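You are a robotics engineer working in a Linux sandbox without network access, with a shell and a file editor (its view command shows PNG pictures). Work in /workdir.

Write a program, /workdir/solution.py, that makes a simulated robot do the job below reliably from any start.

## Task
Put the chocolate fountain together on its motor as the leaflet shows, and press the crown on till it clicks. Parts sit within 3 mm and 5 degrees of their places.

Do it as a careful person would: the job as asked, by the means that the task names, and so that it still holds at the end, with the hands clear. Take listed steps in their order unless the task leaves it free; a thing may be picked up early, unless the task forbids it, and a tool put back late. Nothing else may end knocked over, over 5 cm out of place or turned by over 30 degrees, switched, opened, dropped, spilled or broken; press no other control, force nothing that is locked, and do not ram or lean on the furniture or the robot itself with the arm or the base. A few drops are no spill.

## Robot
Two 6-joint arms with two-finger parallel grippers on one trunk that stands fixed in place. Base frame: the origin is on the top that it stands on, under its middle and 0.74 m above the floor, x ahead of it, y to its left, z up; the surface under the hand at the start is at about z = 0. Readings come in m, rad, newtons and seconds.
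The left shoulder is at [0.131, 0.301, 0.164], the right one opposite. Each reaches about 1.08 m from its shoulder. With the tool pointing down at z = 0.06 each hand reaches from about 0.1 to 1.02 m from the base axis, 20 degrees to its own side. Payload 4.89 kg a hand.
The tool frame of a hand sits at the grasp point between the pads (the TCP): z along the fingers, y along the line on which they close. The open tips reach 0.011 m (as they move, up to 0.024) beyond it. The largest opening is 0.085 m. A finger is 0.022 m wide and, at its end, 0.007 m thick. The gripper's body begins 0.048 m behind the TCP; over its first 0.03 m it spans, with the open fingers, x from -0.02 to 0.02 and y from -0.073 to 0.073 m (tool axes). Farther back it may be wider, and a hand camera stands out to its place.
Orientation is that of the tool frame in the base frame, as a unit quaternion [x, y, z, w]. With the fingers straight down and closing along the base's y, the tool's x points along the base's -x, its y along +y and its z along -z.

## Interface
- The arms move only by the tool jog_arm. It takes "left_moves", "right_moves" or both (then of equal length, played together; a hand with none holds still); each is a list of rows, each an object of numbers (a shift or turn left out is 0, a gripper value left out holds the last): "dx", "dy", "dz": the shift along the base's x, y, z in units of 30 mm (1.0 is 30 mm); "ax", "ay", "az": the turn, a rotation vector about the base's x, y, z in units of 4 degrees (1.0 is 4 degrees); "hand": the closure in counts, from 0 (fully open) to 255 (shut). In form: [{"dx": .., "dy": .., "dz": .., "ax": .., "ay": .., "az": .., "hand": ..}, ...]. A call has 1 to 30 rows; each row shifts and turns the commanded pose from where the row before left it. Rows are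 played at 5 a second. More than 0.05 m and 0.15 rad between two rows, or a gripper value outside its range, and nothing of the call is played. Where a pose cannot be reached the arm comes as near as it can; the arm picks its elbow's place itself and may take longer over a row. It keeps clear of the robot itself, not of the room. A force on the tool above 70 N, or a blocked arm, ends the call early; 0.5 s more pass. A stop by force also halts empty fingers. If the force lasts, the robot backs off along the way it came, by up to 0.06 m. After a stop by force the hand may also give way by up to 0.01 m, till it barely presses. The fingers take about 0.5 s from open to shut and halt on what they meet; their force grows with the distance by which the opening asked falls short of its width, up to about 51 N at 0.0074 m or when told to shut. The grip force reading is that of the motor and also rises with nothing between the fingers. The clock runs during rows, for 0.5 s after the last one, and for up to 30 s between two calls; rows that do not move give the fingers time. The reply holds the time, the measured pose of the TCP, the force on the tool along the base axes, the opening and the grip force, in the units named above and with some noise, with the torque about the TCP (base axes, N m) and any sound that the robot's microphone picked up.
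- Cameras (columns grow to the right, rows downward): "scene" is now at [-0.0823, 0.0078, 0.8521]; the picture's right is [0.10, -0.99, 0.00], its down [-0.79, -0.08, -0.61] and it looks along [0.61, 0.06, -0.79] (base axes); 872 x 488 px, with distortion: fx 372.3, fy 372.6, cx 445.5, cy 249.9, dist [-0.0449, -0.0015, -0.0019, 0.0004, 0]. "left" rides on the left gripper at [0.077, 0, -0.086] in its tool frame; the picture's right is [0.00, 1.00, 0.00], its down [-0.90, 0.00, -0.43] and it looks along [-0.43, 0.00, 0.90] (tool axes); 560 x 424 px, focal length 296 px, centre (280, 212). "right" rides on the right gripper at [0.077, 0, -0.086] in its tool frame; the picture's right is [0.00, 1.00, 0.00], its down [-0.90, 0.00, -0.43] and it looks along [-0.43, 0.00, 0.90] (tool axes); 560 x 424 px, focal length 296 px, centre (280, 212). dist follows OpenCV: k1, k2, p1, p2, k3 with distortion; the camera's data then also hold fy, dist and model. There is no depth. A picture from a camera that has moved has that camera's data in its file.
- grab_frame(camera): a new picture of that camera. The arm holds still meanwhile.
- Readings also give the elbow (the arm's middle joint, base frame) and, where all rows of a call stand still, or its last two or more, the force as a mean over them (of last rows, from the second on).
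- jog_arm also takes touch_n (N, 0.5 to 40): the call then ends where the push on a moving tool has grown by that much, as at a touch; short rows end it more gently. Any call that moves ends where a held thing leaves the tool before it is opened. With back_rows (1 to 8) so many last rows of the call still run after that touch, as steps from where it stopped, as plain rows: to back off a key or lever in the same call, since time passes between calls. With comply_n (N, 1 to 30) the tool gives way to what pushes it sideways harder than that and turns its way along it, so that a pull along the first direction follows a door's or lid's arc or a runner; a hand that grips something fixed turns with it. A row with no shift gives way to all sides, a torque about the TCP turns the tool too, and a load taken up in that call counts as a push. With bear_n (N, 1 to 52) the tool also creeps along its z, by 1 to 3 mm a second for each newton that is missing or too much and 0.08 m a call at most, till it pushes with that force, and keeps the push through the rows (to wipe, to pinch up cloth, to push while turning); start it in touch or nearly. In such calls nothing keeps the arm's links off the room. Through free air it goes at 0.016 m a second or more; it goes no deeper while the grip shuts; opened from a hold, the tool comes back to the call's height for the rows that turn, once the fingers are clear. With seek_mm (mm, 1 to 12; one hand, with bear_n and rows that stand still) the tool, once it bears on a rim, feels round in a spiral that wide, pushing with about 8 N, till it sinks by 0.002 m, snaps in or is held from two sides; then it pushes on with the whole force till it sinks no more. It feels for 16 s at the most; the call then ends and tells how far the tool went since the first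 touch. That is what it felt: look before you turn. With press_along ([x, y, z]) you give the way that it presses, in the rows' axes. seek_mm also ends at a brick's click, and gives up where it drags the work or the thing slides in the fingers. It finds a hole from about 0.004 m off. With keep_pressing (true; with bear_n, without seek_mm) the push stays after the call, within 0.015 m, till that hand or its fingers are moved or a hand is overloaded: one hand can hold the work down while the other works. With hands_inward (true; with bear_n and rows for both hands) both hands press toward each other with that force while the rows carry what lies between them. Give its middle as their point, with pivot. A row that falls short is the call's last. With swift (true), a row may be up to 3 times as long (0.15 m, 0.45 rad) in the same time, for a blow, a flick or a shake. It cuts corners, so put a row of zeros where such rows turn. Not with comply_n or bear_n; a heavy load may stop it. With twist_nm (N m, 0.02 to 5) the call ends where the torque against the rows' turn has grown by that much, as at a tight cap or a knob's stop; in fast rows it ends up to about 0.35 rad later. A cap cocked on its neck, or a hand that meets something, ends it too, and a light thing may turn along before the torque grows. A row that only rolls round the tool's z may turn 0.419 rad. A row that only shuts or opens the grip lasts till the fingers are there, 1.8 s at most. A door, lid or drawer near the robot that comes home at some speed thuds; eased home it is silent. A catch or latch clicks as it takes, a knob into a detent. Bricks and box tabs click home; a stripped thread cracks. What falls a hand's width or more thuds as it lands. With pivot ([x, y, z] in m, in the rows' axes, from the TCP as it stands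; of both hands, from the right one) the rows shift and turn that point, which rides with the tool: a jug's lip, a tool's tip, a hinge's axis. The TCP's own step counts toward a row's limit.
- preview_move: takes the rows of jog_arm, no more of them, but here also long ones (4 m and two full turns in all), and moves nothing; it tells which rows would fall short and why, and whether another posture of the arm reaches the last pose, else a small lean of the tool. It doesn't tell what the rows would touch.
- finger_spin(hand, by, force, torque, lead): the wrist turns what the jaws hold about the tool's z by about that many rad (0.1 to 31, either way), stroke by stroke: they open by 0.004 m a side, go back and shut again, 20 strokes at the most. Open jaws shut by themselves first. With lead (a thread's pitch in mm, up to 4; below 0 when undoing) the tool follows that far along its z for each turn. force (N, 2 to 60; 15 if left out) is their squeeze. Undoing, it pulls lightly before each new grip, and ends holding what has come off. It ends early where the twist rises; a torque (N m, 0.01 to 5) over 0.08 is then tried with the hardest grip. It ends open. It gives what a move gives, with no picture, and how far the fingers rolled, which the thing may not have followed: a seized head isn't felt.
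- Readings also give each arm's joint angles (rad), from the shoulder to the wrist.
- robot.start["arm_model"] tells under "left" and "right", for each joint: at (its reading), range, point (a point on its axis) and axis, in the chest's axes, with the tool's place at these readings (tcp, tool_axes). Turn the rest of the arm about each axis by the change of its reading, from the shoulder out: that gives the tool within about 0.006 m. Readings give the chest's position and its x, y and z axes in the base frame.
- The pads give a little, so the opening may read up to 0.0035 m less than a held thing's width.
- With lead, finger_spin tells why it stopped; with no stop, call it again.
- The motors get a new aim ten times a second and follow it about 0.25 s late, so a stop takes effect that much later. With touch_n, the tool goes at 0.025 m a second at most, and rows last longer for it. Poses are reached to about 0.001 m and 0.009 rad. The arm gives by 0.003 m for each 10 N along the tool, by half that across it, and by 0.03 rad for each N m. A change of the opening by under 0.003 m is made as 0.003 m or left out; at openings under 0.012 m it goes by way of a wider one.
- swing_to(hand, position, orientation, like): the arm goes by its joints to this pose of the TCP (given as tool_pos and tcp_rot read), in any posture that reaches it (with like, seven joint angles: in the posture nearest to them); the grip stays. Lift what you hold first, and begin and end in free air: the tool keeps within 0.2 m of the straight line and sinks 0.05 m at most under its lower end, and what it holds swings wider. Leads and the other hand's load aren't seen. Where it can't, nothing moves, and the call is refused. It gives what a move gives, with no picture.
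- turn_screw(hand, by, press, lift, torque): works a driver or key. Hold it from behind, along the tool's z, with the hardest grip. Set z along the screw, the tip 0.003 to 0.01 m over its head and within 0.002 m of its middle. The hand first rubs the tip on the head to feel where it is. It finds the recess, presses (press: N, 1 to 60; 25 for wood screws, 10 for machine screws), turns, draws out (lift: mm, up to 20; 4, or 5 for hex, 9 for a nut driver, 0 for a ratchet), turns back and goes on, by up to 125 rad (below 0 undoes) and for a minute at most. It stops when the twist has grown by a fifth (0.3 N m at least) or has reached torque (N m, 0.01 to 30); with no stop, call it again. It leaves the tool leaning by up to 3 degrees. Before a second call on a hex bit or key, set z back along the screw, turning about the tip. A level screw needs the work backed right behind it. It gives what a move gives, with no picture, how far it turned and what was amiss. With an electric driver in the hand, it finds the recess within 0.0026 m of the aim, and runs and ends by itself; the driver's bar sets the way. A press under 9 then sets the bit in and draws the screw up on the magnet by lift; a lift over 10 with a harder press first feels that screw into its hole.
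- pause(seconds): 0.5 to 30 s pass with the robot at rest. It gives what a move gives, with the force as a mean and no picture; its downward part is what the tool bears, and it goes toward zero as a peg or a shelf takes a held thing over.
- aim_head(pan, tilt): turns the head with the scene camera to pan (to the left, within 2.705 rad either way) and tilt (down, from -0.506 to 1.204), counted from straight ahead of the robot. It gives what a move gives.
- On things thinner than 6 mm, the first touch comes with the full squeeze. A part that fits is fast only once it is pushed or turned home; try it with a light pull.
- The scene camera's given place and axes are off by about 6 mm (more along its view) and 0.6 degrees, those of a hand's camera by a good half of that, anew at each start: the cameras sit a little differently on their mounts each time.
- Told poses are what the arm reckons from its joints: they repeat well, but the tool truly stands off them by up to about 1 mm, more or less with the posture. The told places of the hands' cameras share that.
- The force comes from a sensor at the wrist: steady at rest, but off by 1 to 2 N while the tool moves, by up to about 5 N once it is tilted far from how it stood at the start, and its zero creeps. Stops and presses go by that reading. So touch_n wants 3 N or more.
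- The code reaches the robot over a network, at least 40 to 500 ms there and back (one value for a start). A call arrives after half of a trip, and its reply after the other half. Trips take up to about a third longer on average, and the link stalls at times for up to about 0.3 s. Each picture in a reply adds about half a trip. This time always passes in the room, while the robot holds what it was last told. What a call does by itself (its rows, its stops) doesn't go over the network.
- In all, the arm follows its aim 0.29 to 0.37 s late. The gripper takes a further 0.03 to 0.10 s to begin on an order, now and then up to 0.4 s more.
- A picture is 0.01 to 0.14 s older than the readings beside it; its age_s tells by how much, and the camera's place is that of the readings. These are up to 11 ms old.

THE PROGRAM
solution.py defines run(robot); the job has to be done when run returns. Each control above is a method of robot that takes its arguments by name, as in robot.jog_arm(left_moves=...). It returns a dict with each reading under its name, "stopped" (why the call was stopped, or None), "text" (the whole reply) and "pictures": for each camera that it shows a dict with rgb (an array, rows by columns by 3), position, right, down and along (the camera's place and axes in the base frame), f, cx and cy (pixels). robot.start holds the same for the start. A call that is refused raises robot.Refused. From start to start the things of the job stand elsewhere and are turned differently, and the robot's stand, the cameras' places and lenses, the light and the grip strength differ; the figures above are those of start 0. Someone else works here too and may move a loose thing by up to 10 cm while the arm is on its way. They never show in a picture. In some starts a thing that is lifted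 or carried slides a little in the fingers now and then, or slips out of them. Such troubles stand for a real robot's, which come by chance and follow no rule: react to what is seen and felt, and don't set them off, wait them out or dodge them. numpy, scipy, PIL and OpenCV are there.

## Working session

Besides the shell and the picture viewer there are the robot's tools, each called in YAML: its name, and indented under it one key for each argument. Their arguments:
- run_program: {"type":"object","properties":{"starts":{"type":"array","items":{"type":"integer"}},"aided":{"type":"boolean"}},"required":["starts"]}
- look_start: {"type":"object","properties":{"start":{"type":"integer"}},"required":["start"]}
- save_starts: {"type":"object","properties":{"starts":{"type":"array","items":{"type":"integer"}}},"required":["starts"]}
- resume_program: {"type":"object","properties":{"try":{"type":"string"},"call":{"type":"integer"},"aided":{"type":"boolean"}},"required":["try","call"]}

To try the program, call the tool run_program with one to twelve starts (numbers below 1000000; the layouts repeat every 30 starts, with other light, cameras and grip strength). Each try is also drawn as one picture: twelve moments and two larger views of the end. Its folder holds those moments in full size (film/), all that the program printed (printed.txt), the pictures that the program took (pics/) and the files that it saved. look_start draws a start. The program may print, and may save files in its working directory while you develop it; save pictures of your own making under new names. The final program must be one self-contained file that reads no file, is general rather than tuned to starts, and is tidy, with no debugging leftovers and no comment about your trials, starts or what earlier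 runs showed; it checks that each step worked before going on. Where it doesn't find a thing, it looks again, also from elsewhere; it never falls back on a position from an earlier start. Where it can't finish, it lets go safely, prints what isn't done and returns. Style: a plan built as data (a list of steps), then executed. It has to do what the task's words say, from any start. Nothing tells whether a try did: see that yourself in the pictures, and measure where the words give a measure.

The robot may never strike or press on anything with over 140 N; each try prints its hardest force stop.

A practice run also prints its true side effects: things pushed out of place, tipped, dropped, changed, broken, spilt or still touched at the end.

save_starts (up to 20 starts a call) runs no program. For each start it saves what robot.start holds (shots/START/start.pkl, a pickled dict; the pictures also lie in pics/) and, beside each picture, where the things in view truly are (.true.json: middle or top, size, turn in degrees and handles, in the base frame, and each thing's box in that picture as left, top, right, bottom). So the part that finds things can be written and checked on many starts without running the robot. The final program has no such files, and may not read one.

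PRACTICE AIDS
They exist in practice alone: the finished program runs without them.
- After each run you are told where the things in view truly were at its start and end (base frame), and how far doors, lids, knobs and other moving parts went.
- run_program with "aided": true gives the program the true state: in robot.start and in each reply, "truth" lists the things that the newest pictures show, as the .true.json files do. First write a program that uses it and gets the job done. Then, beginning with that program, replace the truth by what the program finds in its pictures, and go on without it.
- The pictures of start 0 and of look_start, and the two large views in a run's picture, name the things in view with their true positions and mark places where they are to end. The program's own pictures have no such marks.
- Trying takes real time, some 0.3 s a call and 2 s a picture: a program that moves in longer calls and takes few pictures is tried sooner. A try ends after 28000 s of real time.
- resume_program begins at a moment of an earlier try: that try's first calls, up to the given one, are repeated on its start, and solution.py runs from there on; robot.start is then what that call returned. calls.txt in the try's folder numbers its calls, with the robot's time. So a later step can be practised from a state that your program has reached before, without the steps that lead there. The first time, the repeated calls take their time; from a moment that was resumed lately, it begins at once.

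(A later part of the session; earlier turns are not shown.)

View /workdir/pics/m0.png

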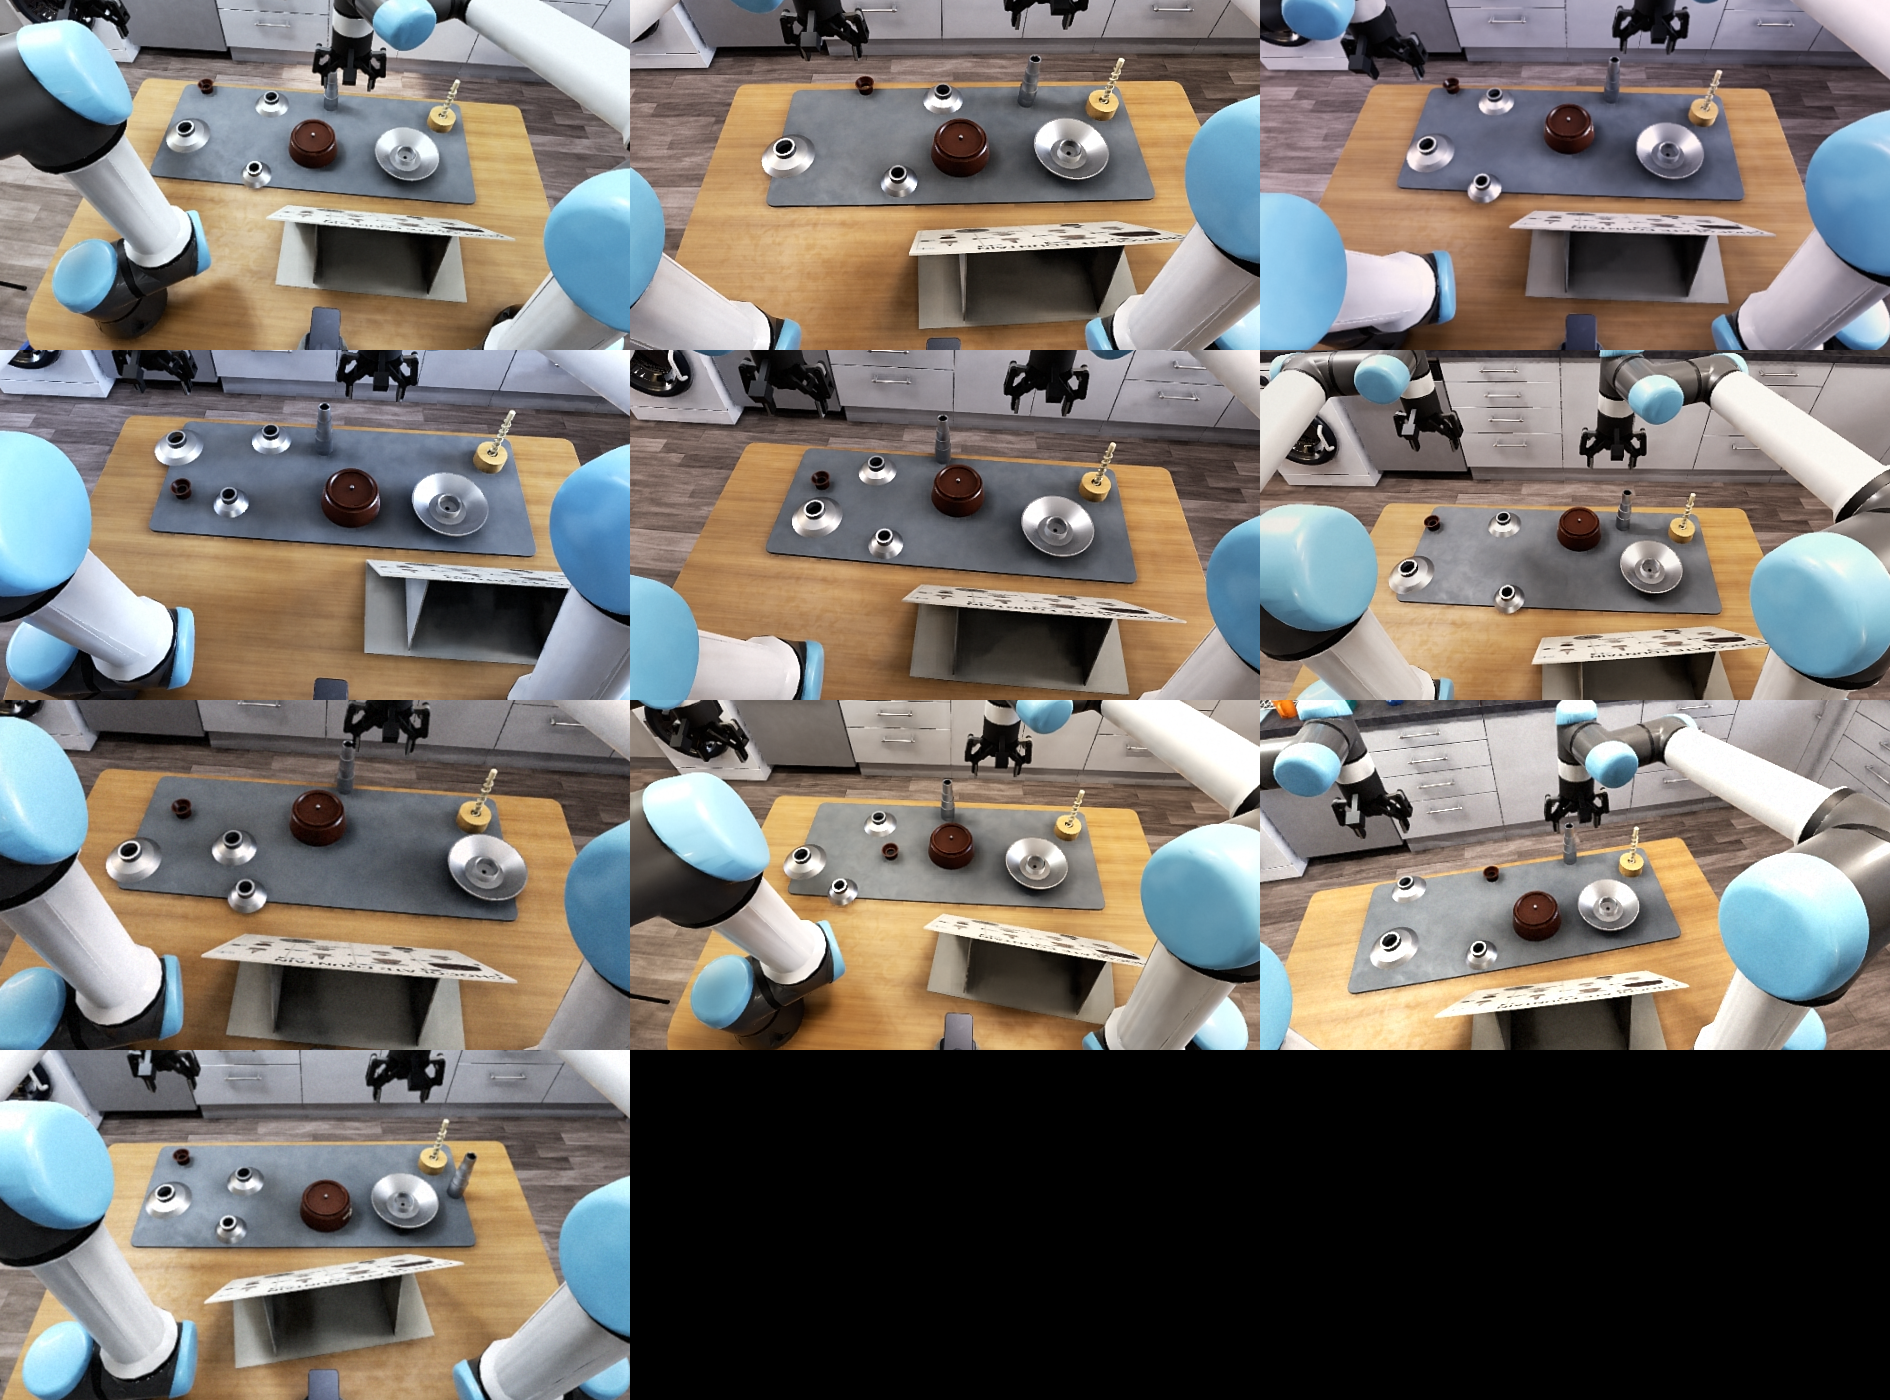

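View /workdir/shots/26/pics/000_scene.png

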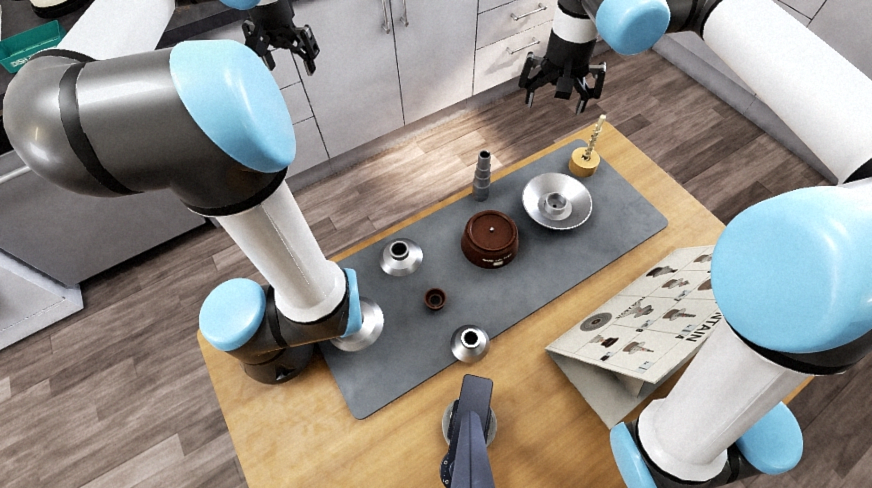

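View /workdir/pics/m2.png

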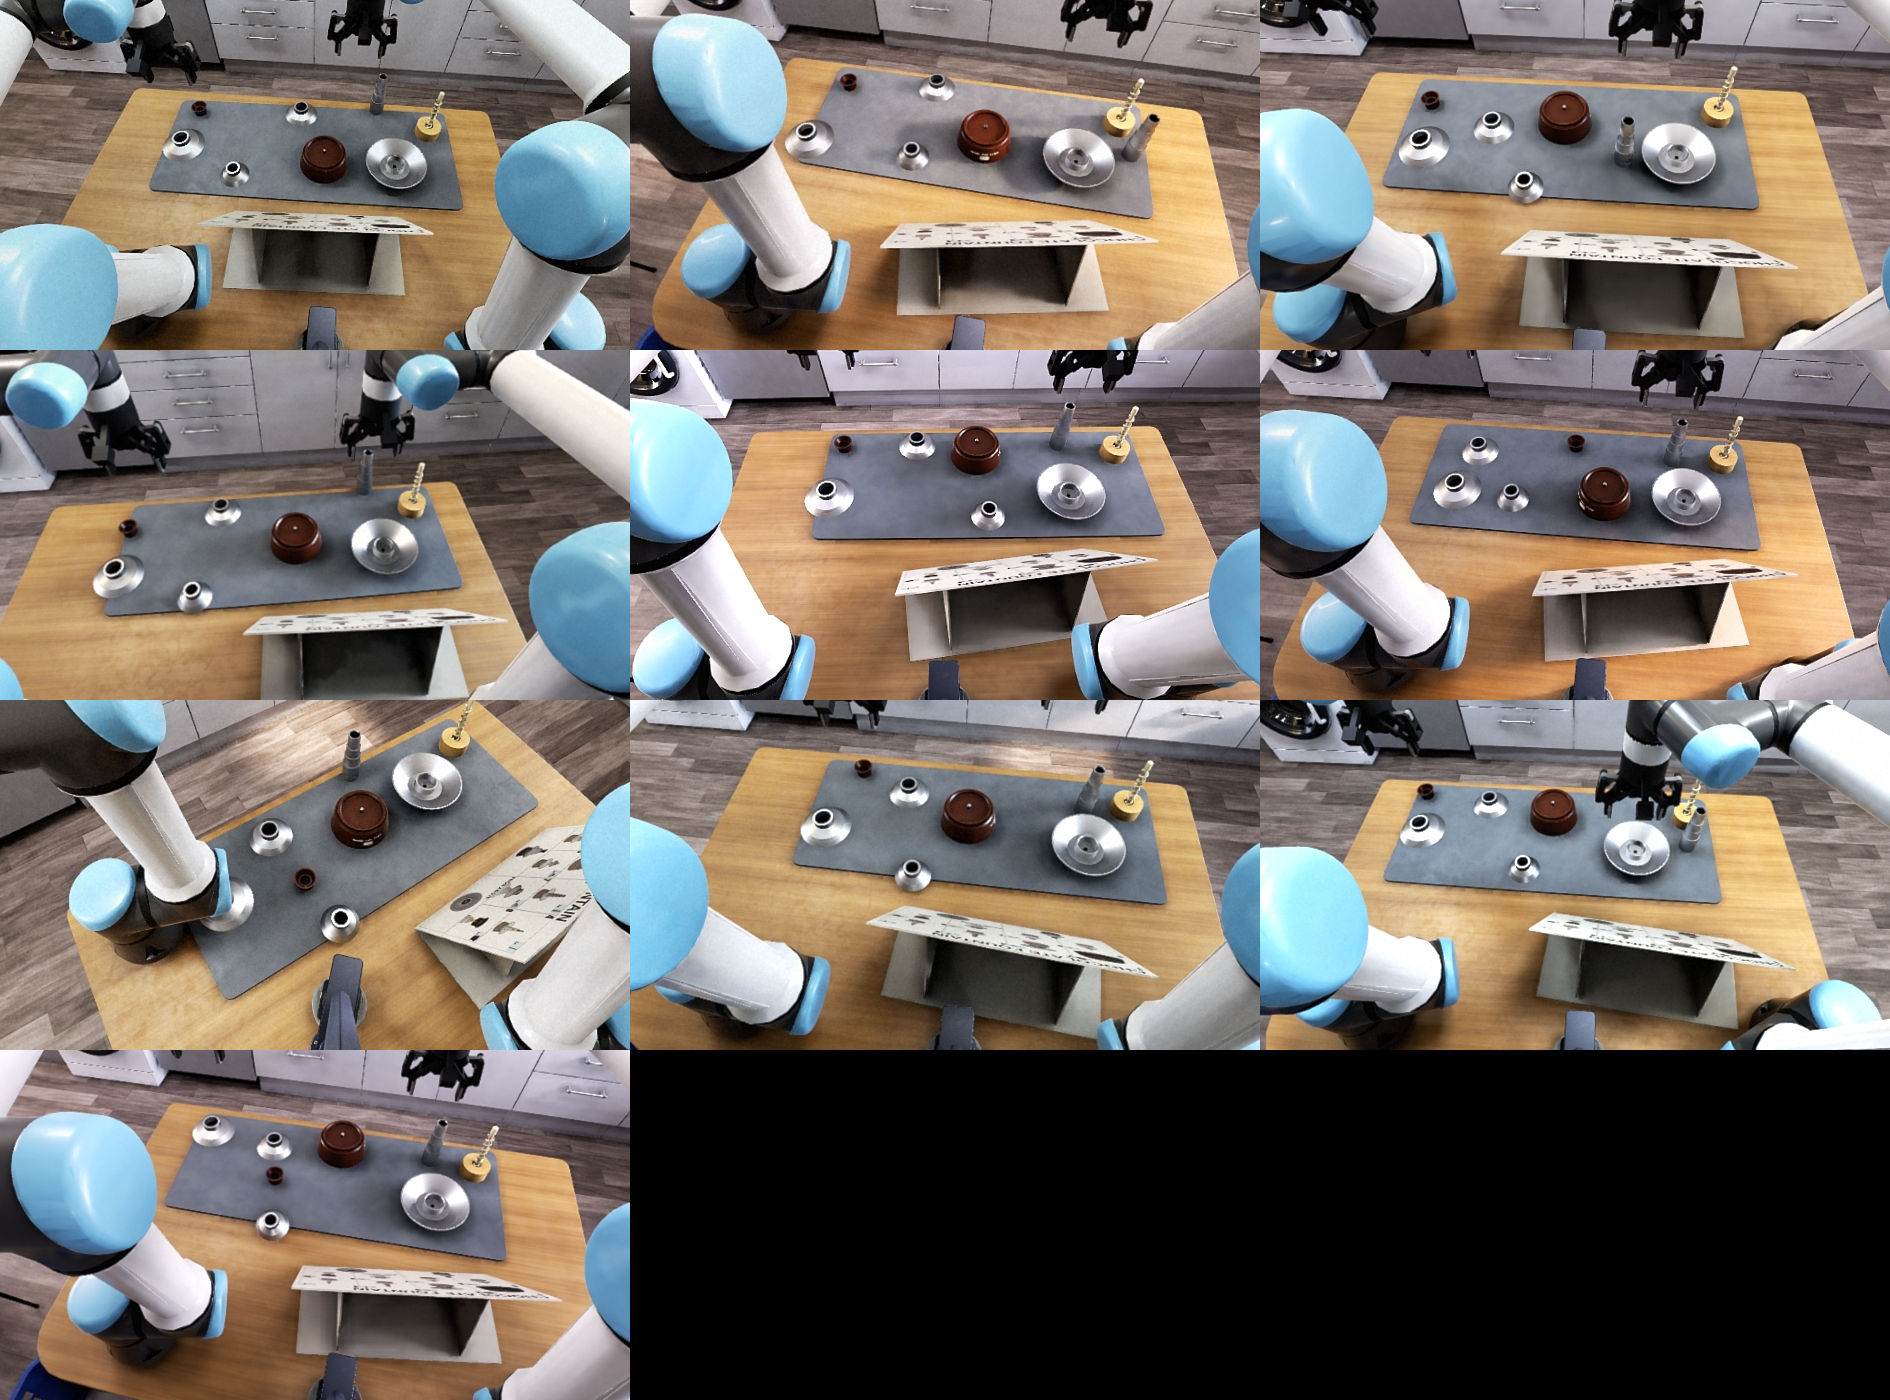

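```bash
cd /workdir; python3 - <<'E'
import pickle
for s in range(40):
    d=pickle.load(open(f'shots/{s}/start.pkl','rb'))
    p=d['pictures']
    print(s,d['left_tool_pos'],d['right_tool_pos'],d['left_tcp_rot'],d['head pan, tilt'],p['scene']['position'],p['scene']['f'],p['left']['f'],p['right']['f'],p['left']['cx'],d['arm_model']['left']['point'][0], 'dist' in p['left'])
E
```

```text
0 [0.5708, 0.5689, 0.3124] [0.4747, -0.0067, 0.2954] [0.0, 1.0, 0.0, 0.0] [0.099, 0.916] [-0.0823  0.0078  0.8521] 372.3 295.5 295.5 280.0 [0.06, 0.42, 0.0] False
1 [0.5222, 0.2033, 0.2953] [0.571, -0.1872, 0.3262] [0.001, 1.0, 0.0, 0.0] [-0.009, 0.922] [-8.220e-02 -7.000e-04  8.518e-01] 431.4 295.5 295.5 280.0 [0.06, 0.42, 0.0] False
2 [0.4645, 0.3737, 0.3088] [0.546, -0.1279, 0.3083] [-0.001, 1.0, 0.0, 0.0] [0.028, 0.929] [-0.0826  0.0021  0.8512] 385.0 295.5 295.5 280.0 [0.06, 0.42, 0.0] False
3 [0.5402, 0.359, 0.2802] [0.5585, -0.0507, 0.272] [0.001, 1.0, 0.0, 0.001] [0.091, 0.937] [-0.0834  0.0069  0.8505] 432.6 295.5 295.5 280.0 [0.06, 0.42, 0.0] False
4 [0.4643, 0.3162, 0.375] [0.5482, -0.1236, 0.3363] [-0.001, 1.0, 0.0, 0.0] [0.075, 0.885] [-0.0801  0.0061  0.8546] 416.6 295.5 295.5 280.0 [0.06, 0.42, 0.0] False
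5 [0.5933, 0.3433, 0.3524] [0.5561, -0.075, 0.3353] [0.0, 1.0, 0.0, 0.0] [0.014, 0.756] [-0.0731  0.0012  0.8655] 358.5 295.5 295.5 280.0 [0.06, 0.42, 0.0] False
6 [0.5955, 0.4447, 0.3772] [0.5574, -0.0624, 0.2883] [0.0, 1.0, 0.0, 0.0] [0.089, 0.915] [-0.082   0.0069  0.8523] 446.9 295.5 295.5 280.0 [0.06, 0.42, 0.0] False
7 [0.5197, 0.5595, 0.3476] [0.5567, -0.0622, 0.2944] [0.0, 1.0, 0.0, 0.0] [0.058, 0.899] [-0.0809  0.0046  0.8535] 352.5 295.5 295.5 280.0 [0.06, 0.42, 0.0] False
8 [0.571, 0.2863, 0.3359] [0.542, -0.1438, 0.2947] [0.0, 1.0, 0.0, 0.0] [-0.211, 0.75] [-0.0748 -0.0183  0.866 ] 356.9 295.5 295.5 280.0 [0.06, 0.42, 0.0] False
9 [0.6286, 0.3424, 0.2906] [0.5382, -0.1592, 0.3324] [-0.001, 1.0, 0.0, 0.001] [0.009, 0.911] [-8.150e-02  7.000e-04  8.526e-01] 385.1 295.5 295.5 280.0 [0.06, 0.42, 0.0] False
10 [0.5723, 0.4956, 0.3207] [0.5509, -0.1048, 0.3327] [0.0, 1.0, 0.0, 0.0] [0.061, 0.909] [-0.0816  0.0048  0.8527] 423.8 295.5 295.5 280.0 [0.06, 0.42, 0.0] False
11 [0.5684, 0.3782, 0.3402] [0.5573, -0.0679, 0.3145] [0.0, 1.0, 0.0, 0.0] [0.093, 0.878] [-0.0799  0.0075  0.8553] 352.8 295.5 295.5 280.0 [0.06, 0.42, 0.0] False
12 [0.6168, 0.3823, 0.2999] [0.5425, -0.1425, 0.3406] [0.0, 1.0, 0.0, 0.0] [-0.044, 0.925] [-0.0823 -0.0034  0.8515] 383.0 295.5 295.5 280.0 [0.06, 0.42, 0.0] False
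13 [0.486, 0.4517, 0.3463] [0.5563, -0.0728, 0.3259] [0.0, 1.0, 0.0, 0.0] [-0.04, 0.942] [-0.0835 -0.0031  0.8501] 362.4 295.5 295.5 280.0 [0.06, 0.42, 0.0] False
14 [0.6445, 0.4354, 0.3313] [0.5561, -0.0716, 0.2917] [0.0, 1.0, 0.0, 0.0] [0.101, 0.927] [-0.0828  0.0079  0.8513] 424.0 295.5 295.5 280.0 [0.06, 0.42, 0.0] False
15 [0.6128, 0.2505, 0.2717] [0.5809, -0.2298, 0.3667] [0.0, 1.0, 0.0, 0.0] [-0.136, 0.815] [-0.0768 -0.0113  0.8604] 391.2 295.5 295.5 280.0 [0.06, 0.42, 0.0] False
16 [0.4488, 0.3364, 0.3725] [0.5563, -0.0705, 0.2937] [0.001, 1.0, 0.0, 0.0] [0.251, 0.939] [-0.0857  0.0191  0.8503] 371.5 295.5 295.5 280.0 [0.06, 0.42, 0.0] False
17 [0.5691, 0.4005, 0.3016] [0.3816, -0.0705, 0.3172] [0.0, 1.0, 0.0, 0.0] [-0.007, 0.934] [-8.280e-02 -5.000e-04  8.509e-01] 380.7 295.5 295.5 280.0 [0.06, 0.42, 0.0] False
18 [0.5466, 0.437, 0.3657] [0.3878, 0.0168, 0.3428] [0.0, 1.0, 0.0, 0.0] [0.087, 0.923] [-0.0825  0.0069  0.8516] 381.8 295.5 295.5 280.0 [0.06, 0.42, 0.0] False
19 [0.5791, 0.3481, 0.2873] [0.3657, -0.1328, 0.3032] [0.0, 1.0, 0.0, 0.0] [0.113, 0.956] [-0.0841  0.0088  0.8479] 397.1 295.5 295.5 280.0 [0.06, 0.42, 0.0] False
20 [0.4344, 0.3551, 0.3475] [0.5592, -0.0415, 0.3472] [0.0, 1.0, 0.0, 0.0] [0.087, 0.909] [-0.0817  0.0068  0.8527] 350.1 295.5 295.5 280.0 [0.06, 0.42, 0.0] False
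21 [0.6051, 0.3556, 0.3542] [0.5396, -0.1535, 0.3537] [0.0, 1.0, 0.0, 0.0] [0.173, 0.93] [-0.0839  0.0133  0.8511] 401.3 295.5 295.5 280.0 [0.06, 0.42, 0.0] False
22 [0.4853, 0.4686, 0.3631] [0.4682, -0.0788, 0.3584] [0.0, 1.0, 0.0, 0.0] [0.073, 0.929] [-0.0827  0.0057  0.8512] 426.5 295.5 295.5 280.0 [0.06, 0.42, 0.0] False
23 [0.4833, 0.2847, 0.3618] [0.5316, -0.179, 0.3198] [0.0, 1.0, 0.0, 0.001] [-0.087, 0.785] [-0.0748 -0.0075  0.8629] 395.7 295.5 295.5 280.0 [0.06, 0.42, 0.0] False
24 [0.6238, 0.2359, 0.3156] [0.4922, -0.2695, 0.356] [-0.001, 1.0, 0.0, 0.0] [-0.014, 0.934] [-0.0829 -0.0011  0.8508] 392.8 295.5 295.5 280.0 [0.06, 0.42, 0.0] False
25 [0.5722, 0.3385, 0.3642] [0.4637, -0.1038, 0.3687] [0.0, 1.0, 0.0, 0.0] [0.101, 0.92] [-0.0825  0.0078  0.8518] 400.8 295.5 295.5 280.0 [0.06, 0.42, 0.0] False
26 [0.572, 0.5113, 0.2929] [0.5595, -0.0434, 0.3049] [0.0, 1.0, 0.0, 0.0] [0.218, 1.056] [-0.0926  0.015   0.8419] 407.5 295.5 295.5 280.0 [0.06, 0.42, 0.0] False
27 [0.4992, 0.256, 0.3305] [0.5422, -0.1451, 0.372] [0.0, 1.0, 0.0, 0.0] [0.12, 0.965] [-0.0854  0.0091  0.8484] 420.7 295.5 295.5 280.0 [0.06, 0.42, 0.0] False
28 [0.4847, 0.4045, 0.3424] [0.3795, -0.0806, 0.3087] [0.0, 1.0, 0.0, 0.0] [0.054, 0.923] [-0.0823  0.0043  0.8516] 378.5 295.5 295.5 280.0 [0.06, 0.42, 0.0] False
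29 [0.5321, 0.3893, 0.3562] [0.5533, -0.098, 0.3232] [0.001, 1.0, 0.0, 0.001] [0.19, 0.941] [-0.0847  0.0145  0.8503] 391.8 295.5 295.5 280.0 [0.06, 0.42, 0.0] False
30 [0.497, 0.4587, 0.3728] [0.5602, -0.0345, 0.3308] [0.001, 1.0, -0.001, 0.0] [0.14, 0.906] [-0.0819  0.0109  0.853 ] 392.4 295.5 295.5 280.0 [0.06, 0.42, 0.0] False
31 [0.5087, 0.2363, 0.3591] [0.4597, -0.1197, 0.3747] [0.0, 1.0, 0.0, 0.0] [-0.023, 0.913] [-0.0816 -0.0019  0.8525] 351.4 295.5 295.5 280.0 [0.06, 0.42, 0.0] False
32 [0.511, 0.3184, 0.2852] [0.4678, -0.0827, 0.3666] [0.0, 1.0, 0.0, 0.0] [0.173, 0.93] [-0.0838  0.0133  0.851 ] 429.5 295.5 295.5 280.0 [0.06, 0.42, 0.0] False
33 [0.5536, 0.4604, 0.2741] [0.5519, -0.0997, 0.32] [0.0, 1.0, 0.0, 0.0] [0.012, 0.908] [-0.0812  0.001   0.8529] 378.8 295.5 295.5 280.0 [0.06, 0.42, 0.0] False
34 [0.4827, 0.4101, 0.3559] [0.5588, -0.0484, 0.2947] [0.0, 1.0, 0.0, 0.0] [0.056, 0.892] [-0.0804  0.0045  0.8542] 440.3 295.5 295.5 280.0 [0.06, 0.42, 0.0] False
35 [0.6117, 0.3446, 0.3022] [0.5521, -0.0993, 0.3116] [0.0, 1.0, 0.0, 0.0] [-0.014, 0.932] [-0.0828 -0.001   0.8509] 394.1 295.5 295.5 280.0 [0.06, 0.42, 0.0] False
36 [0.547, 0.4551, 0.3427] [0.4748, -0.021, 0.3551] [0.0, 1.0, 0.0, 0.0] [0.045, 0.909] [-0.0814  0.0036  0.8527] 424.1 295.5 295.5 280.0 [0.06, 0.42, 0.0] False
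37 [0.4919, 0.4834, 0.3483] [0.5556, -0.0738, 0.2784] [0.0, 1.0, 0.001, -0.001] [0.204, 0.878] [-0.0812  0.0163  0.8552] 364.6 295.5 295.5 280.0 [0.06, 0.42, 0.0] False
38 [0.4959, 0.2631, 0.3466] [0.5299, -0.1841, 0.3639] [-0.001, 1.0, 0.0, 0.0] [-0.023, 0.909] [-0.0814 -0.0018  0.8527] 360.7 295.5 295.5 280.0 [0.06, 0.42, 0.0] False
39 [0.5626, 0.2824, 0.377] [0.6001, -0.2236, 0.3155] [0.0, 1.0, 0.0, 0.0] [0.014, 0.908] [-0.0813  0.0011  0.8529] 409.1 295.5 295.5 280.0 [0.06, 0.42, 0.0] False
```

```bash
mkdir -p /workdir/dev; cd /workdir; cat > dev/base.py <<'E'
import numpy as np, cv2, pickle
from scipy.spatial.transform import Rotation as Rot
DOWN=Rot.from_quat([0,1,0,0])
def Rz(a): return Rot.from_rotvec([0,0,np.radians(a)])
def Ry(a): return Rot.from_rotvec([0,np.radians(a),0])
def Rx(a): return Rot.from_rotvec([np.radians(a),0,0])
CAM=np.array([0.077,0,-0.086]); LOOK=np.array([-0.43,0,0.903])
class B:
    def __init__(s,robot):
        s.r=robot; s.last=robot.start; s.T={}
        s.note(robot.start)
    def note(s,rep):
        if 'left_tool_pos' in rep: s.last=rep
        for t in rep.get('truth',[]) or []:
            s.T[t['name']]=t
        return rep
    def pos(s,h): return np.array(s.last[h+'_tool_pos'])
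    def rot(s,h): return Rot.from_quat(s.last[h+'_tcp_rot'])
    def rows(s,h,p,R=None,step=0.04,hand=None):
        d=np.array(p)-s.pos(h); rv=(R*s.rot(h).inv()).as_rotvec() if R is not None else np.zeros(3)
        n=int(max(1,np.ceil(np.linalg.norm(d)/step),np.ceil(np.linalg.norm(rv)/0.14)))
        row=dict(zip(['dx','dy','dz','ax','ay','az'],map(float,np.r_[d/n/0.03,np.degrees(rv)/n/4])))
        if hand is not None: row['hand']=hand
        return [dict(row) for _ in range(n)]
    def go(s,h,p,R=None,step=0.04,hand=None,**k):
        rows=s.rows(h,p,R,step,hand)
        for i in range(0,len(rows),30):
            rep=s.note(s.r.jog_arm(**{h+'_moves':rows[i:i+30]},**k))
            if rep['stopped']: print('STOP',rep['stopped']); break
        return rep
    def grip(s,h,c):
        return s.note(s.r.jog_arm(**{h+'_moves':[{'hand':c},{}]}))
    def pic(s,c):
        rep=s.note(s.r.grab_frame(camera=c)); return rep['pictures'][c]
    def look(s,h,target,R,dist):
        p=np.array(target)-R.apply(LOOK)*dist-R.apply(CAM)
        s.go(h,p,R); return s.pic(h)
E
cat dev/base.py > solution.py; cat >> solution.py <<'E'
def run(robot):
    b=B(robot)
    print(robot.start.get('truth'))
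    h='right'
    r=b.go(h,[0.55,-0.09,0.36],Rz(90)*DOWN); print(r['text']); print(r.keys())
    r=b.go(h,[0.55,-0.09,0.36],Rz(175)*DOWN); print(r['text'])
    R=Ry(25)*Rz(175)*DOWN
    b.look(h,[0.235,-0.094,0.14],R,0.36); print(b.last['text'])
    b.look(h,[0.235,0.0,0.14],R,0.25)
    b.look(h,[0.235,-0.094,0.14],R,0.25)
    b.look(h,[0.235,-0.19,0.14],R,0.25)
E
```

```text
(no output)
```

run_program:
  starts: [0]
  aided: true

```text
start 0: the program ran to its end; ended at 15 s after 10 calls; force stops 0; side effects: none; picture: runs/004_start0/film.png
truly, at the start (base frame, m): fountain motor middle [0.5, 0.07, 0.042], turned 90.0 degrees; fountain basin middle [0.486, -0.18, 0.028], turned 90.0 degrees; fountain tower middle [0.659, 0.033, 0.083], turned 93.0 degrees; fountain auger middle [0.626, -0.29, 0.097], turned 90.0 degrees; large fountain tier middle [0.511, 0.43, 0.026], turned 73.0 degrees; medium fountain tier middle [0.649, 0.21, 0.026], turned 168.0 degrees; small fountain tier middle [0.402, 0.212, 0.026], turned 66.0 degrees; fountain crown middle [0.687, 0.423, 0.022], turned -119.0 degrees; grey prep board middle [0.54, 0.07, 0.004], turned 90.0 degrees; fountain leaflet middle [0.229, -0.094, 0.133], turned 90.0 degrees; auger stand middle [0.626, -0.29, 0.026], turned 90.0 degrees
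truly, at the end (base frame, m): fountain motor middle [0.5, 0.07, 0.042], turned 90.0 degrees; fountain basin middle [0.486, -0.18, 0.028], turned 90.0 degrees; fountain tower middle [0.659, 0.033, 0.083], turned 93.0 degrees; large fountain tier middle [0.511, 0.43, 0.026], turned 73.0 degrees; medium fountain tier middle [0.649, 0.21, 0.026], turned 168.0 degrees; small fountain tier middle [0.402, 0.212, 0.026], turned 66.0 degrees; fountain crown middle [0.687, 0.423, 0.022], turned -119.0 degrees; fountain leaflet middle [0.229, -0.094, 0.133], turned 90.0 degrees; grey prep board middle [0.54, 0.07, 0.004], turned 90.0 degrees
ht_force: [0.0, 0.0, -0.1]
right_moment: [-0.01, -0.01, -0.01]
right_gripper_width: 0.0853
right_finger_force: 0.0
right_joint angles: [0.363, 0.201, 0.0, 1.314, 1.513, 1.567, -1.206]
right_elbow: [0.137, -0.3831, 0.5802]
right joints allow a turn about the tool's z of: [4.189, -1.745]
chest position: [0.0001, -0.0001, 0.164]
chest axes: [[1.0, 0.0, 0.0], [0.0, 1.0, 0.0], [0.0, 0.0, 1.0]]
head pan, tilt: [0.099, 0.916]
dict_keys(['stopped', 'text', 'time_s', 'left_tool_pos', 'left_tcp_rot', 'left_force', 'left_moment', 'left_gripper_width', 'left_finger_force', 'left_joint angles', 'left_elbow', 'right_tool_pos', 'right_tcp_rot', 'right_force', 'right_moment', 'right_gripper_width', 'right_finger_force', 'right_joint angles', 'right_elbow', "right joints allow a turn about the tool's z of", 'chest position', 'chest axes', 'head pan, tilt', 'truth', 'pictures'])
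time_s: 6.4
left_tool_pos: [0.5708, 0.5689, 0.3123]
left_tcp_rot: [0.0, 1.0, 0.0, 0.0]
left_force: [-0.1, 0.1, 0.0]
left_moment: [-0.02, -0.02, 0.0]
left_gripper_width: 0.0853
left_finger_force: 0.1
left_joint angles: [-0.538, 0.058, 0.0, 1.6, 1.656, 1.571, -0.539]
left_elbow: [0.0849, 0.427, 0.5881]
right_tool_pos: [0.5505, -0.0895, 0.3599]
right_tcp_rot: [0.999, -0.044, -0.001, -0.002]
right_force: [-0.2, 0.3, -0.2]
right_moment: [-0.04, -0.02, -0.01]
right_gripper_width: 0.0853
right_finger_force: 0.1
right_joint angles: [0.363, 0.201, 0.0, 1.316, 1.515, 1.567, -2.691]
right_elbow: [0.137, -0.383, 0.581]
right joints allow a turn about the tool's z of: [5.76, -0.349]
chest position: [0.0001, -0.0001, 0.164]
chest axes: [[1.0, 0.0, 0.0], [0.0, 1.0, 0.0], [0.0, 0.0, 1.0]]
head pan, tilt: [0.099, 0.916]
time_s: 8.3
left_tool_pos: [0.5708, 0.5689, 0.3123]
left_tcp_rot: [0.0, 1.0, 0.0, 0.0]
left_force: [0.1, 0.0, 0.0]
left_moment: [0.01, 0.02, 0.0]
left_gripper_width: 0.0853
left_finger_force: 0.1
left_joint angles: [-0.538, 0.058, 0.0, 1.6, 1.656, 1.571, -0.539]
left_elbow: [0.0849, 0.427, 0.5881]
right_tool_pos: [0.4062, -0.1006, 0.3239]
right_tcp_rot: [0.976, -0.042, -0.213, 0.01]
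right_force: [0.3, -0.3, -0.1]
right_moment: [0.04, 0.05, -0.03]
right_gripper_width: 0.0853
right_finger_force: 0.1
right_joint angles: [0.374, 0.115, 0.0, 1.463, 1.175, 1.419, -2.712]
right_elbow: [0.1029, -0.3961, 0.5858]
right joints allow a turn about the tool's z of: [5.76, -0.349]
chest position: [0.0001, -0.0001, 0.164]
chest axes: [[1.0, 0.0, 0.0], [0.0, 1.0, 0.0], [0.0, 0.0, 1.0]]
head pan, tilt: [0.099, 0.916]
```

```bash
cd /workdir/runs/004_start0; ls . pics; cat calls.txt; head -c 2500 printed.txt; python3 - <<'E'
import cv2,glob,numpy as np
f=sorted(glob.glob('pics/*right.png'))[-4:]
print(f)
ims=[cv2.resize(cv2.imread(x)[::-1,::-1],None,fx=1.6,fy=1.6,interpolation=cv2.INTER_CUBIC)[::-1,::-1] for x in f]
ims=[i[::-1,::-1] for i in ims]
cv2.imwrite('/workdir/pics/a.png',np.vstack([np.hstack(ims[:2]),np.hstack(ims[2:])]))
E
```

```text
.:
calls.txt
film
film.png
pics
printed.txt
solution.py

pics:
000_left.json
000_left.png
000_right.json
000_right.png
000_scene.json
000_scene.png
005_right.json
005_right.png
007_right.json
007_right.png
010_right.json
010_right.png
012_right.json
012_right.png
1 3.2 s jog_arm
2 6.4 s jog_arm
3 8.3 s jog_arm
4 8.6 s grab_frame
5 10.5 s jog_arm
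6 10.8 s grab_frame
7 12.5 s jog_arm
8 12.8 s grab_frame
9 14.5 s jog_arm
10 14.8 s grab_frame
[{'name': 'fountain motor', 'centre': [0.5, 0.07, 0.042], 'size': [0.136, 0.136, 0.068], 'yaw': 90.0, 'tilt': 0, 'foot_top_z': [0.008, 0.076]}, {'name': 'fountain basin', 'centre': [0.486, -0.18, 0.028], 'size': [0.168, 0.168, 0.04], 'yaw': 90.0, 'tilt': 0, 'foot_top_z': [0.008, 0.048]}, {'name': 'fountain tower', 'centre': [0.659, 0.033, 0.083], 'size': [0.043, 0.043, 0.15], 'yaw': 93.0, 'tilt': 0, 'foot_top_z': [0.008, 0.158]}, {'name': 'fountain auger', 'centre': [0.626, -0.29, 0.097], 'size': [0.019, 0.019, 0.17], 'yaw': 90.0, 'tilt': 0, 'foot_top_z': [0.012, 0.182]}, {'name': 'large fountain tier', 'centre': [0.511, 0.43, 0.026], 'size': [0.124, 0.124, 0.036], 'yaw': 73.0, 'tilt': 0, 'foot_top_z': [0.008, 0.044]}, {'name': 'medium fountain tier', 'centre': [0.649, 0.21, 0.026], 'size': [0.102, 0.102, 0.036], 'yaw': 168.0, 'tilt': 0, 'foot_top_z': [0.008, 0.044]}, {'name': 'small fountain tier', 'centre': [0.402, 0.212, 0.026], 'size': [0.082, 0.082, 0.036], 'yaw': 66.0, 'tilt': 0, 'foot_top_z': [0.008, 0.044]}, {'name': 'fountain crown', 'centre': [0.687, 0.423, 0.022], 'size': [0.048, 0.048, 0.028], 'yaw': -119.0, 'tilt': 0, 'foot_top_z': [0.008, 0.036]}, {'name': 'grey prep board', 'centre': [0.54, 0.07, 0.004], 'size': [0.86, 0.34, 0.008], 'yaw': 90.0, 'tilt': 0, 'foot_top_z': [0.0, 0.008]}, {'name': 'fountain leaflet', 'centre': [0.229, -0.094, 0.133], 'size': [0.42, 0.193, 0.265], 'yaw': 90.0, 'tilt': 0, 'foot_top_z': [0.0, 0.265]}, {'name': 'auger stand', 'centre': [0.626, -0.29, 0.026], 'size': [0.072, 0.072, 0.036], 'yaw': 90.0, 'tilt': 0, 'foot_top_z': [0.008, 0.044]}]
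time_s: 3.2
left_tool_pos: [0.5708, 0.5689, 0.3123]
left_tcp_rot: [0.0, 1.0, 0.0, 0.0]
left_force: [0.0, 0.2, -0.2]
left_moment: [-0.02, 0.01, 0.0]
left_gripper_width: 0.0853
left_finger_force: 0.0
left_joint angles: [-0.538, 0.058, 0.0, 1.6, 1.656, 1.571, -0.539]
left_elbow: [0.085, 0.4261, 0.5882]
right_tool_pos: [0.5504, -0.0896, 0.3598]
right_tcp_rot: [-0.706, 0.708, 0.002, 0.0]
right_force: [0.0, 0.0, -0.1]
right_moment: [-0.01, -0.01, -0.01]
right_gripper_width: 0.0853
right_finger_force: 0.0
right_joint angles: [0.363, 0.201, 0.0, 1.314, 1.513, 1.567, -1.206]
right_elbow: [0.137, -0.3831, 0.5802]
right joints allow a turn about the tool's z of: [4.189, -1.745]
chest position: [0.0001, -0.0001, 0.164]
chest axes: [[1.0, 0.0, 0.0], [0.0, 1.0, 0.0], [0.0, 0.0, 1.0]]
head pan, tilt: [0.099, 0.916]
dict_keys(['stopped', 'text', 'time_s', 'left_tool_pos', 'left_tcp_rot', 'left['pics/005_right.png', 'pics/007_right.png', 'pics/010_right.png', 'pics/012_right.png']
```

View /workdir/pics/a.png

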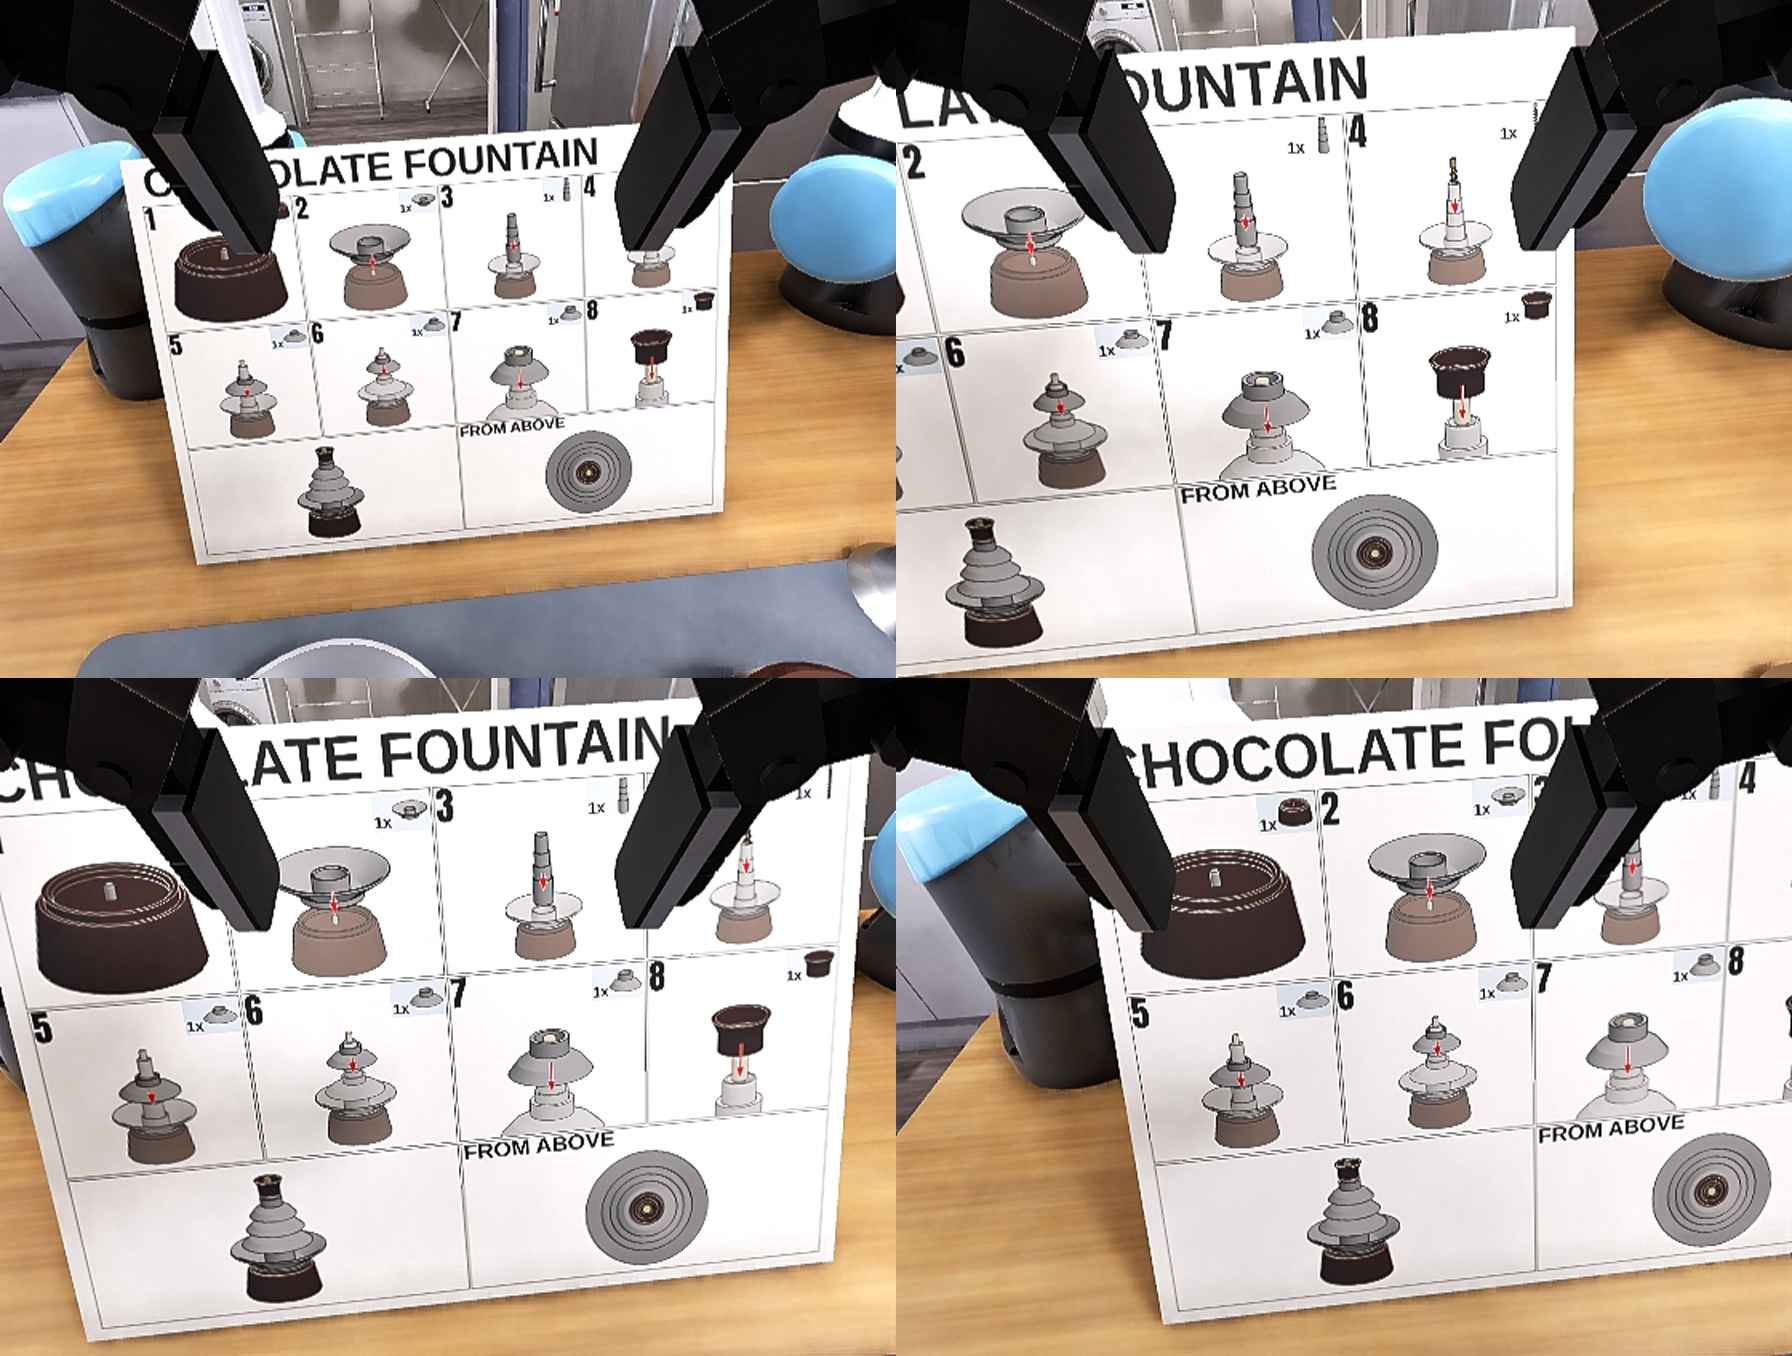

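```bash
cd /workdir; cat dev/base.py > solution.py; cat >> solution.py <<'E'
def run(robot):
    b=B(robot)
    P={}
    def shots(h,name,zt,dist,side):
        c=np.array(b.T[name]['centre']); t=np.array([c[0],c[1],zt])
        out=[]
        for R,d in side:
            p=t-R.apply(LOOK)*d-R.apply(CAM)
            b.go(h,[p[0],p[1],max(0.26,p[2])],R)
            b.go(h,p,R); out.append(b.pic(h)); print(name,p,b.last['time_s'])
            b.go(h,[p[0],p[1],max(0.26,p[2])],R)
        P[name]=out
    b.go('left',[0.5,0.62,0.35],DOWN)
    shots('right','fountain motor',0.07,0,[(DOWN,0.17),(Ry(25)*DOWN,0.17),(Rz(-90)*Ry(-35)*DOWN,0.2)])
    shots('right','fountain basin',0.035,0,[(DOWN,0.18),(Ry(25)*DOWN,0.18),(Rz(-90)*Ry(-35)*DOWN,0.22)])
    shots('right','fountain tower',0.158,0,[(DOWN,0.15),(Ry(25)*DOWN,0.16)])
    shots('right','fountain auger',0.18,0,[(DOWN,0.15),(Ry(25)*DOWN,0.16)])
    c=np.array(b.T['fountain tower']['centre'])
    shots('right','fountain tower',0.085,0,[(Rz(90)*Ry(-40)*DOWN,0.2)]) if 0 else None
    P2=dict(P)
    shots('right','fountain tower',0.085,0,[(Rz(90)*Ry(-40)*DOWN,0.21)]); P2['tower side']=P['fountain tower']
    shots('right','fountain auger',0.1,0,[(Rz(-90)*Ry(-40)*DOWN,0.21)]); P2['auger side']=P['fountain auger']
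    P=P2
    b.go('right',[0.5,-0.3,0.35],DOWN)
    for n in ['large fountain tier','medium fountain tier','small fountain tier','fountain crown']:
        shots('left',n,0.03,0,[(DOWN,0.16),(Ry(25)*DOWN,0.16),(Rz(-90 if n[0] in 'ms' else 0)*Ry(-35)*DOWN,0.16)])
    pickle.dump((P,b.T),open('parts.pkl','wb'))
E
```

```text
(no output)
```

run_program:
  starts: [0]
  aided: true

```text
start 0: the program ran to its end; ended at 162 s after 98 calls; force stops 0; side effects: choc leaflet is still touched; picture: runs/005_start0/film.png
truly, at the start (base frame, m): fountain motor middle [0.5, 0.07, 0.042], turned 90.0 degrees; fountain basin middle [0.486, -0.18, 0.028], turned 90.0 degrees; fountain tower middle [0.659, 0.033, 0.083], turned 93.0 degrees; fountain auger middle [0.626, -0.29, 0.097], turned 90.0 degrees; large fountain tier middle [0.511, 0.43, 0.026], turned 73.0 degrees; medium fountain tier middle [0.649, 0.21, 0.026], turned 168.0 degrees; small fountain tier middle [0.402, 0.212, 0.026], turned 66.0 degrees; fountain crown middle [0.687, 0.423, 0.022], turned -119.0 degrees; grey prep board middle [0.54, 0.07, 0.004], turned 90.0 degrees; fountain leaflet middle [0.229, -0.094, 0.133], turned 90.0 degrees; auger stand middle [0.626, -0.29, 0.026], turned 90.0 degrees
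truly, at the end (base frame, m): fountain motor middle [0.5, 0.07, 0.042], turned 90.0 degrees; fountain basin middle [0.486, -0.18, 0.028], turned 90.0 degrees; fountain tower middle [0.659, 0.033, 0.083], turned 93.0 degrees; fountain auger middle [0.626, -0.29, 0.097], turned 90.0 degrees; large fountain tier middle [0.511, 0.43, 0.026], turned 73.0 degrees; medium fountain tier middle [0.649, 0.21, 0.026], turned 168.0 degrees; small fountain tier middle [0.402, 0.212, 0.026], turned 66.0 degrees; fountain crown middle [0.636, 0.368, 0.022], turned -120.0 degrees; auger stand middle [0.626, -0.29, 0.026], turned 90.0 degrees; grey prep board middle [0.54, 0.07, 0.004], turned 90.0 degrees; fountain leaflet middle [0.246, -0.095, 0.133], turned 92.0 degrees
fountain motor [0.5039  0.07    0.13751] 4.8
fountain motor [0.53206556 0.07       0.12953663] 10.7
fountain motor [0.5       0.1316327 0.1423296] 18.0
fountain basin [ 0.4856  -0.18     0.11154] 25.4
fountain basin [ 0.51798468 -0.18        0.10453785] 31.1
fountain basin [ 0.486      -0.1009638   0.11719072] 38.7
fountain tower [0.6715  0.033   0.20745] 45.7
STOP stopped in row 4 (right hand): the arm was blocked (upper arm on something outside); the commanded pose is now the measured one
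STOP stopped in row 2 (right hand): the arm was blocked (upper arm on something outside); the commanded pose is now the measured one
fountain tower [0.69114644 0.033      0.20753541] 50.4
STOP stopped in row 2 (right hand): the arm was blocked (upper arm on something outside); the commanded pose is now the measured one
fountain auger [ 0.6385  -0.29     0.22945] 55.9
fountain auger [ 0.65814644 -0.29        0.22953541] 60.4
fountain tower [ 0.659      -0.04380047  0.15583611] 67.5
STOP stopped in row 13 (right hand): the arm was blocked (upper arm on something outside); the commanded pose is now the measured one
fountain auger [ 0.626      -0.21319953  0.17083611] 74.3
large fountain tier [0.5192  0.43    0.08848] 81.4
large fountain tier [0.54314644 0.43       0.07953541] 87.6
large fountain tier [0.4841743  0.43       0.08260734] 94.8
medium fountain tier [0.6572  0.21    0.08848] 101.9
medium fountain tier [0.68114644 0.21       0.07953541] 108.2
medium fountain tier [0.649      0.2368257  0.08260734] 116.3
small fountain tier [0.4102  0.212   0.08848] 124.1
small fountain tier [0.43414644 0.212      0.07953541] 130.3
small fountain tier [0.402      0.2388257  0.08260734] 138.4
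fountain crown [0.6952  0.423   0.08848] 146.2
fountain crown [0.71914644 0.423      0.07953541] 152.4
fountain crown [0.6601743  0.423      0.08260734] 159.4
```

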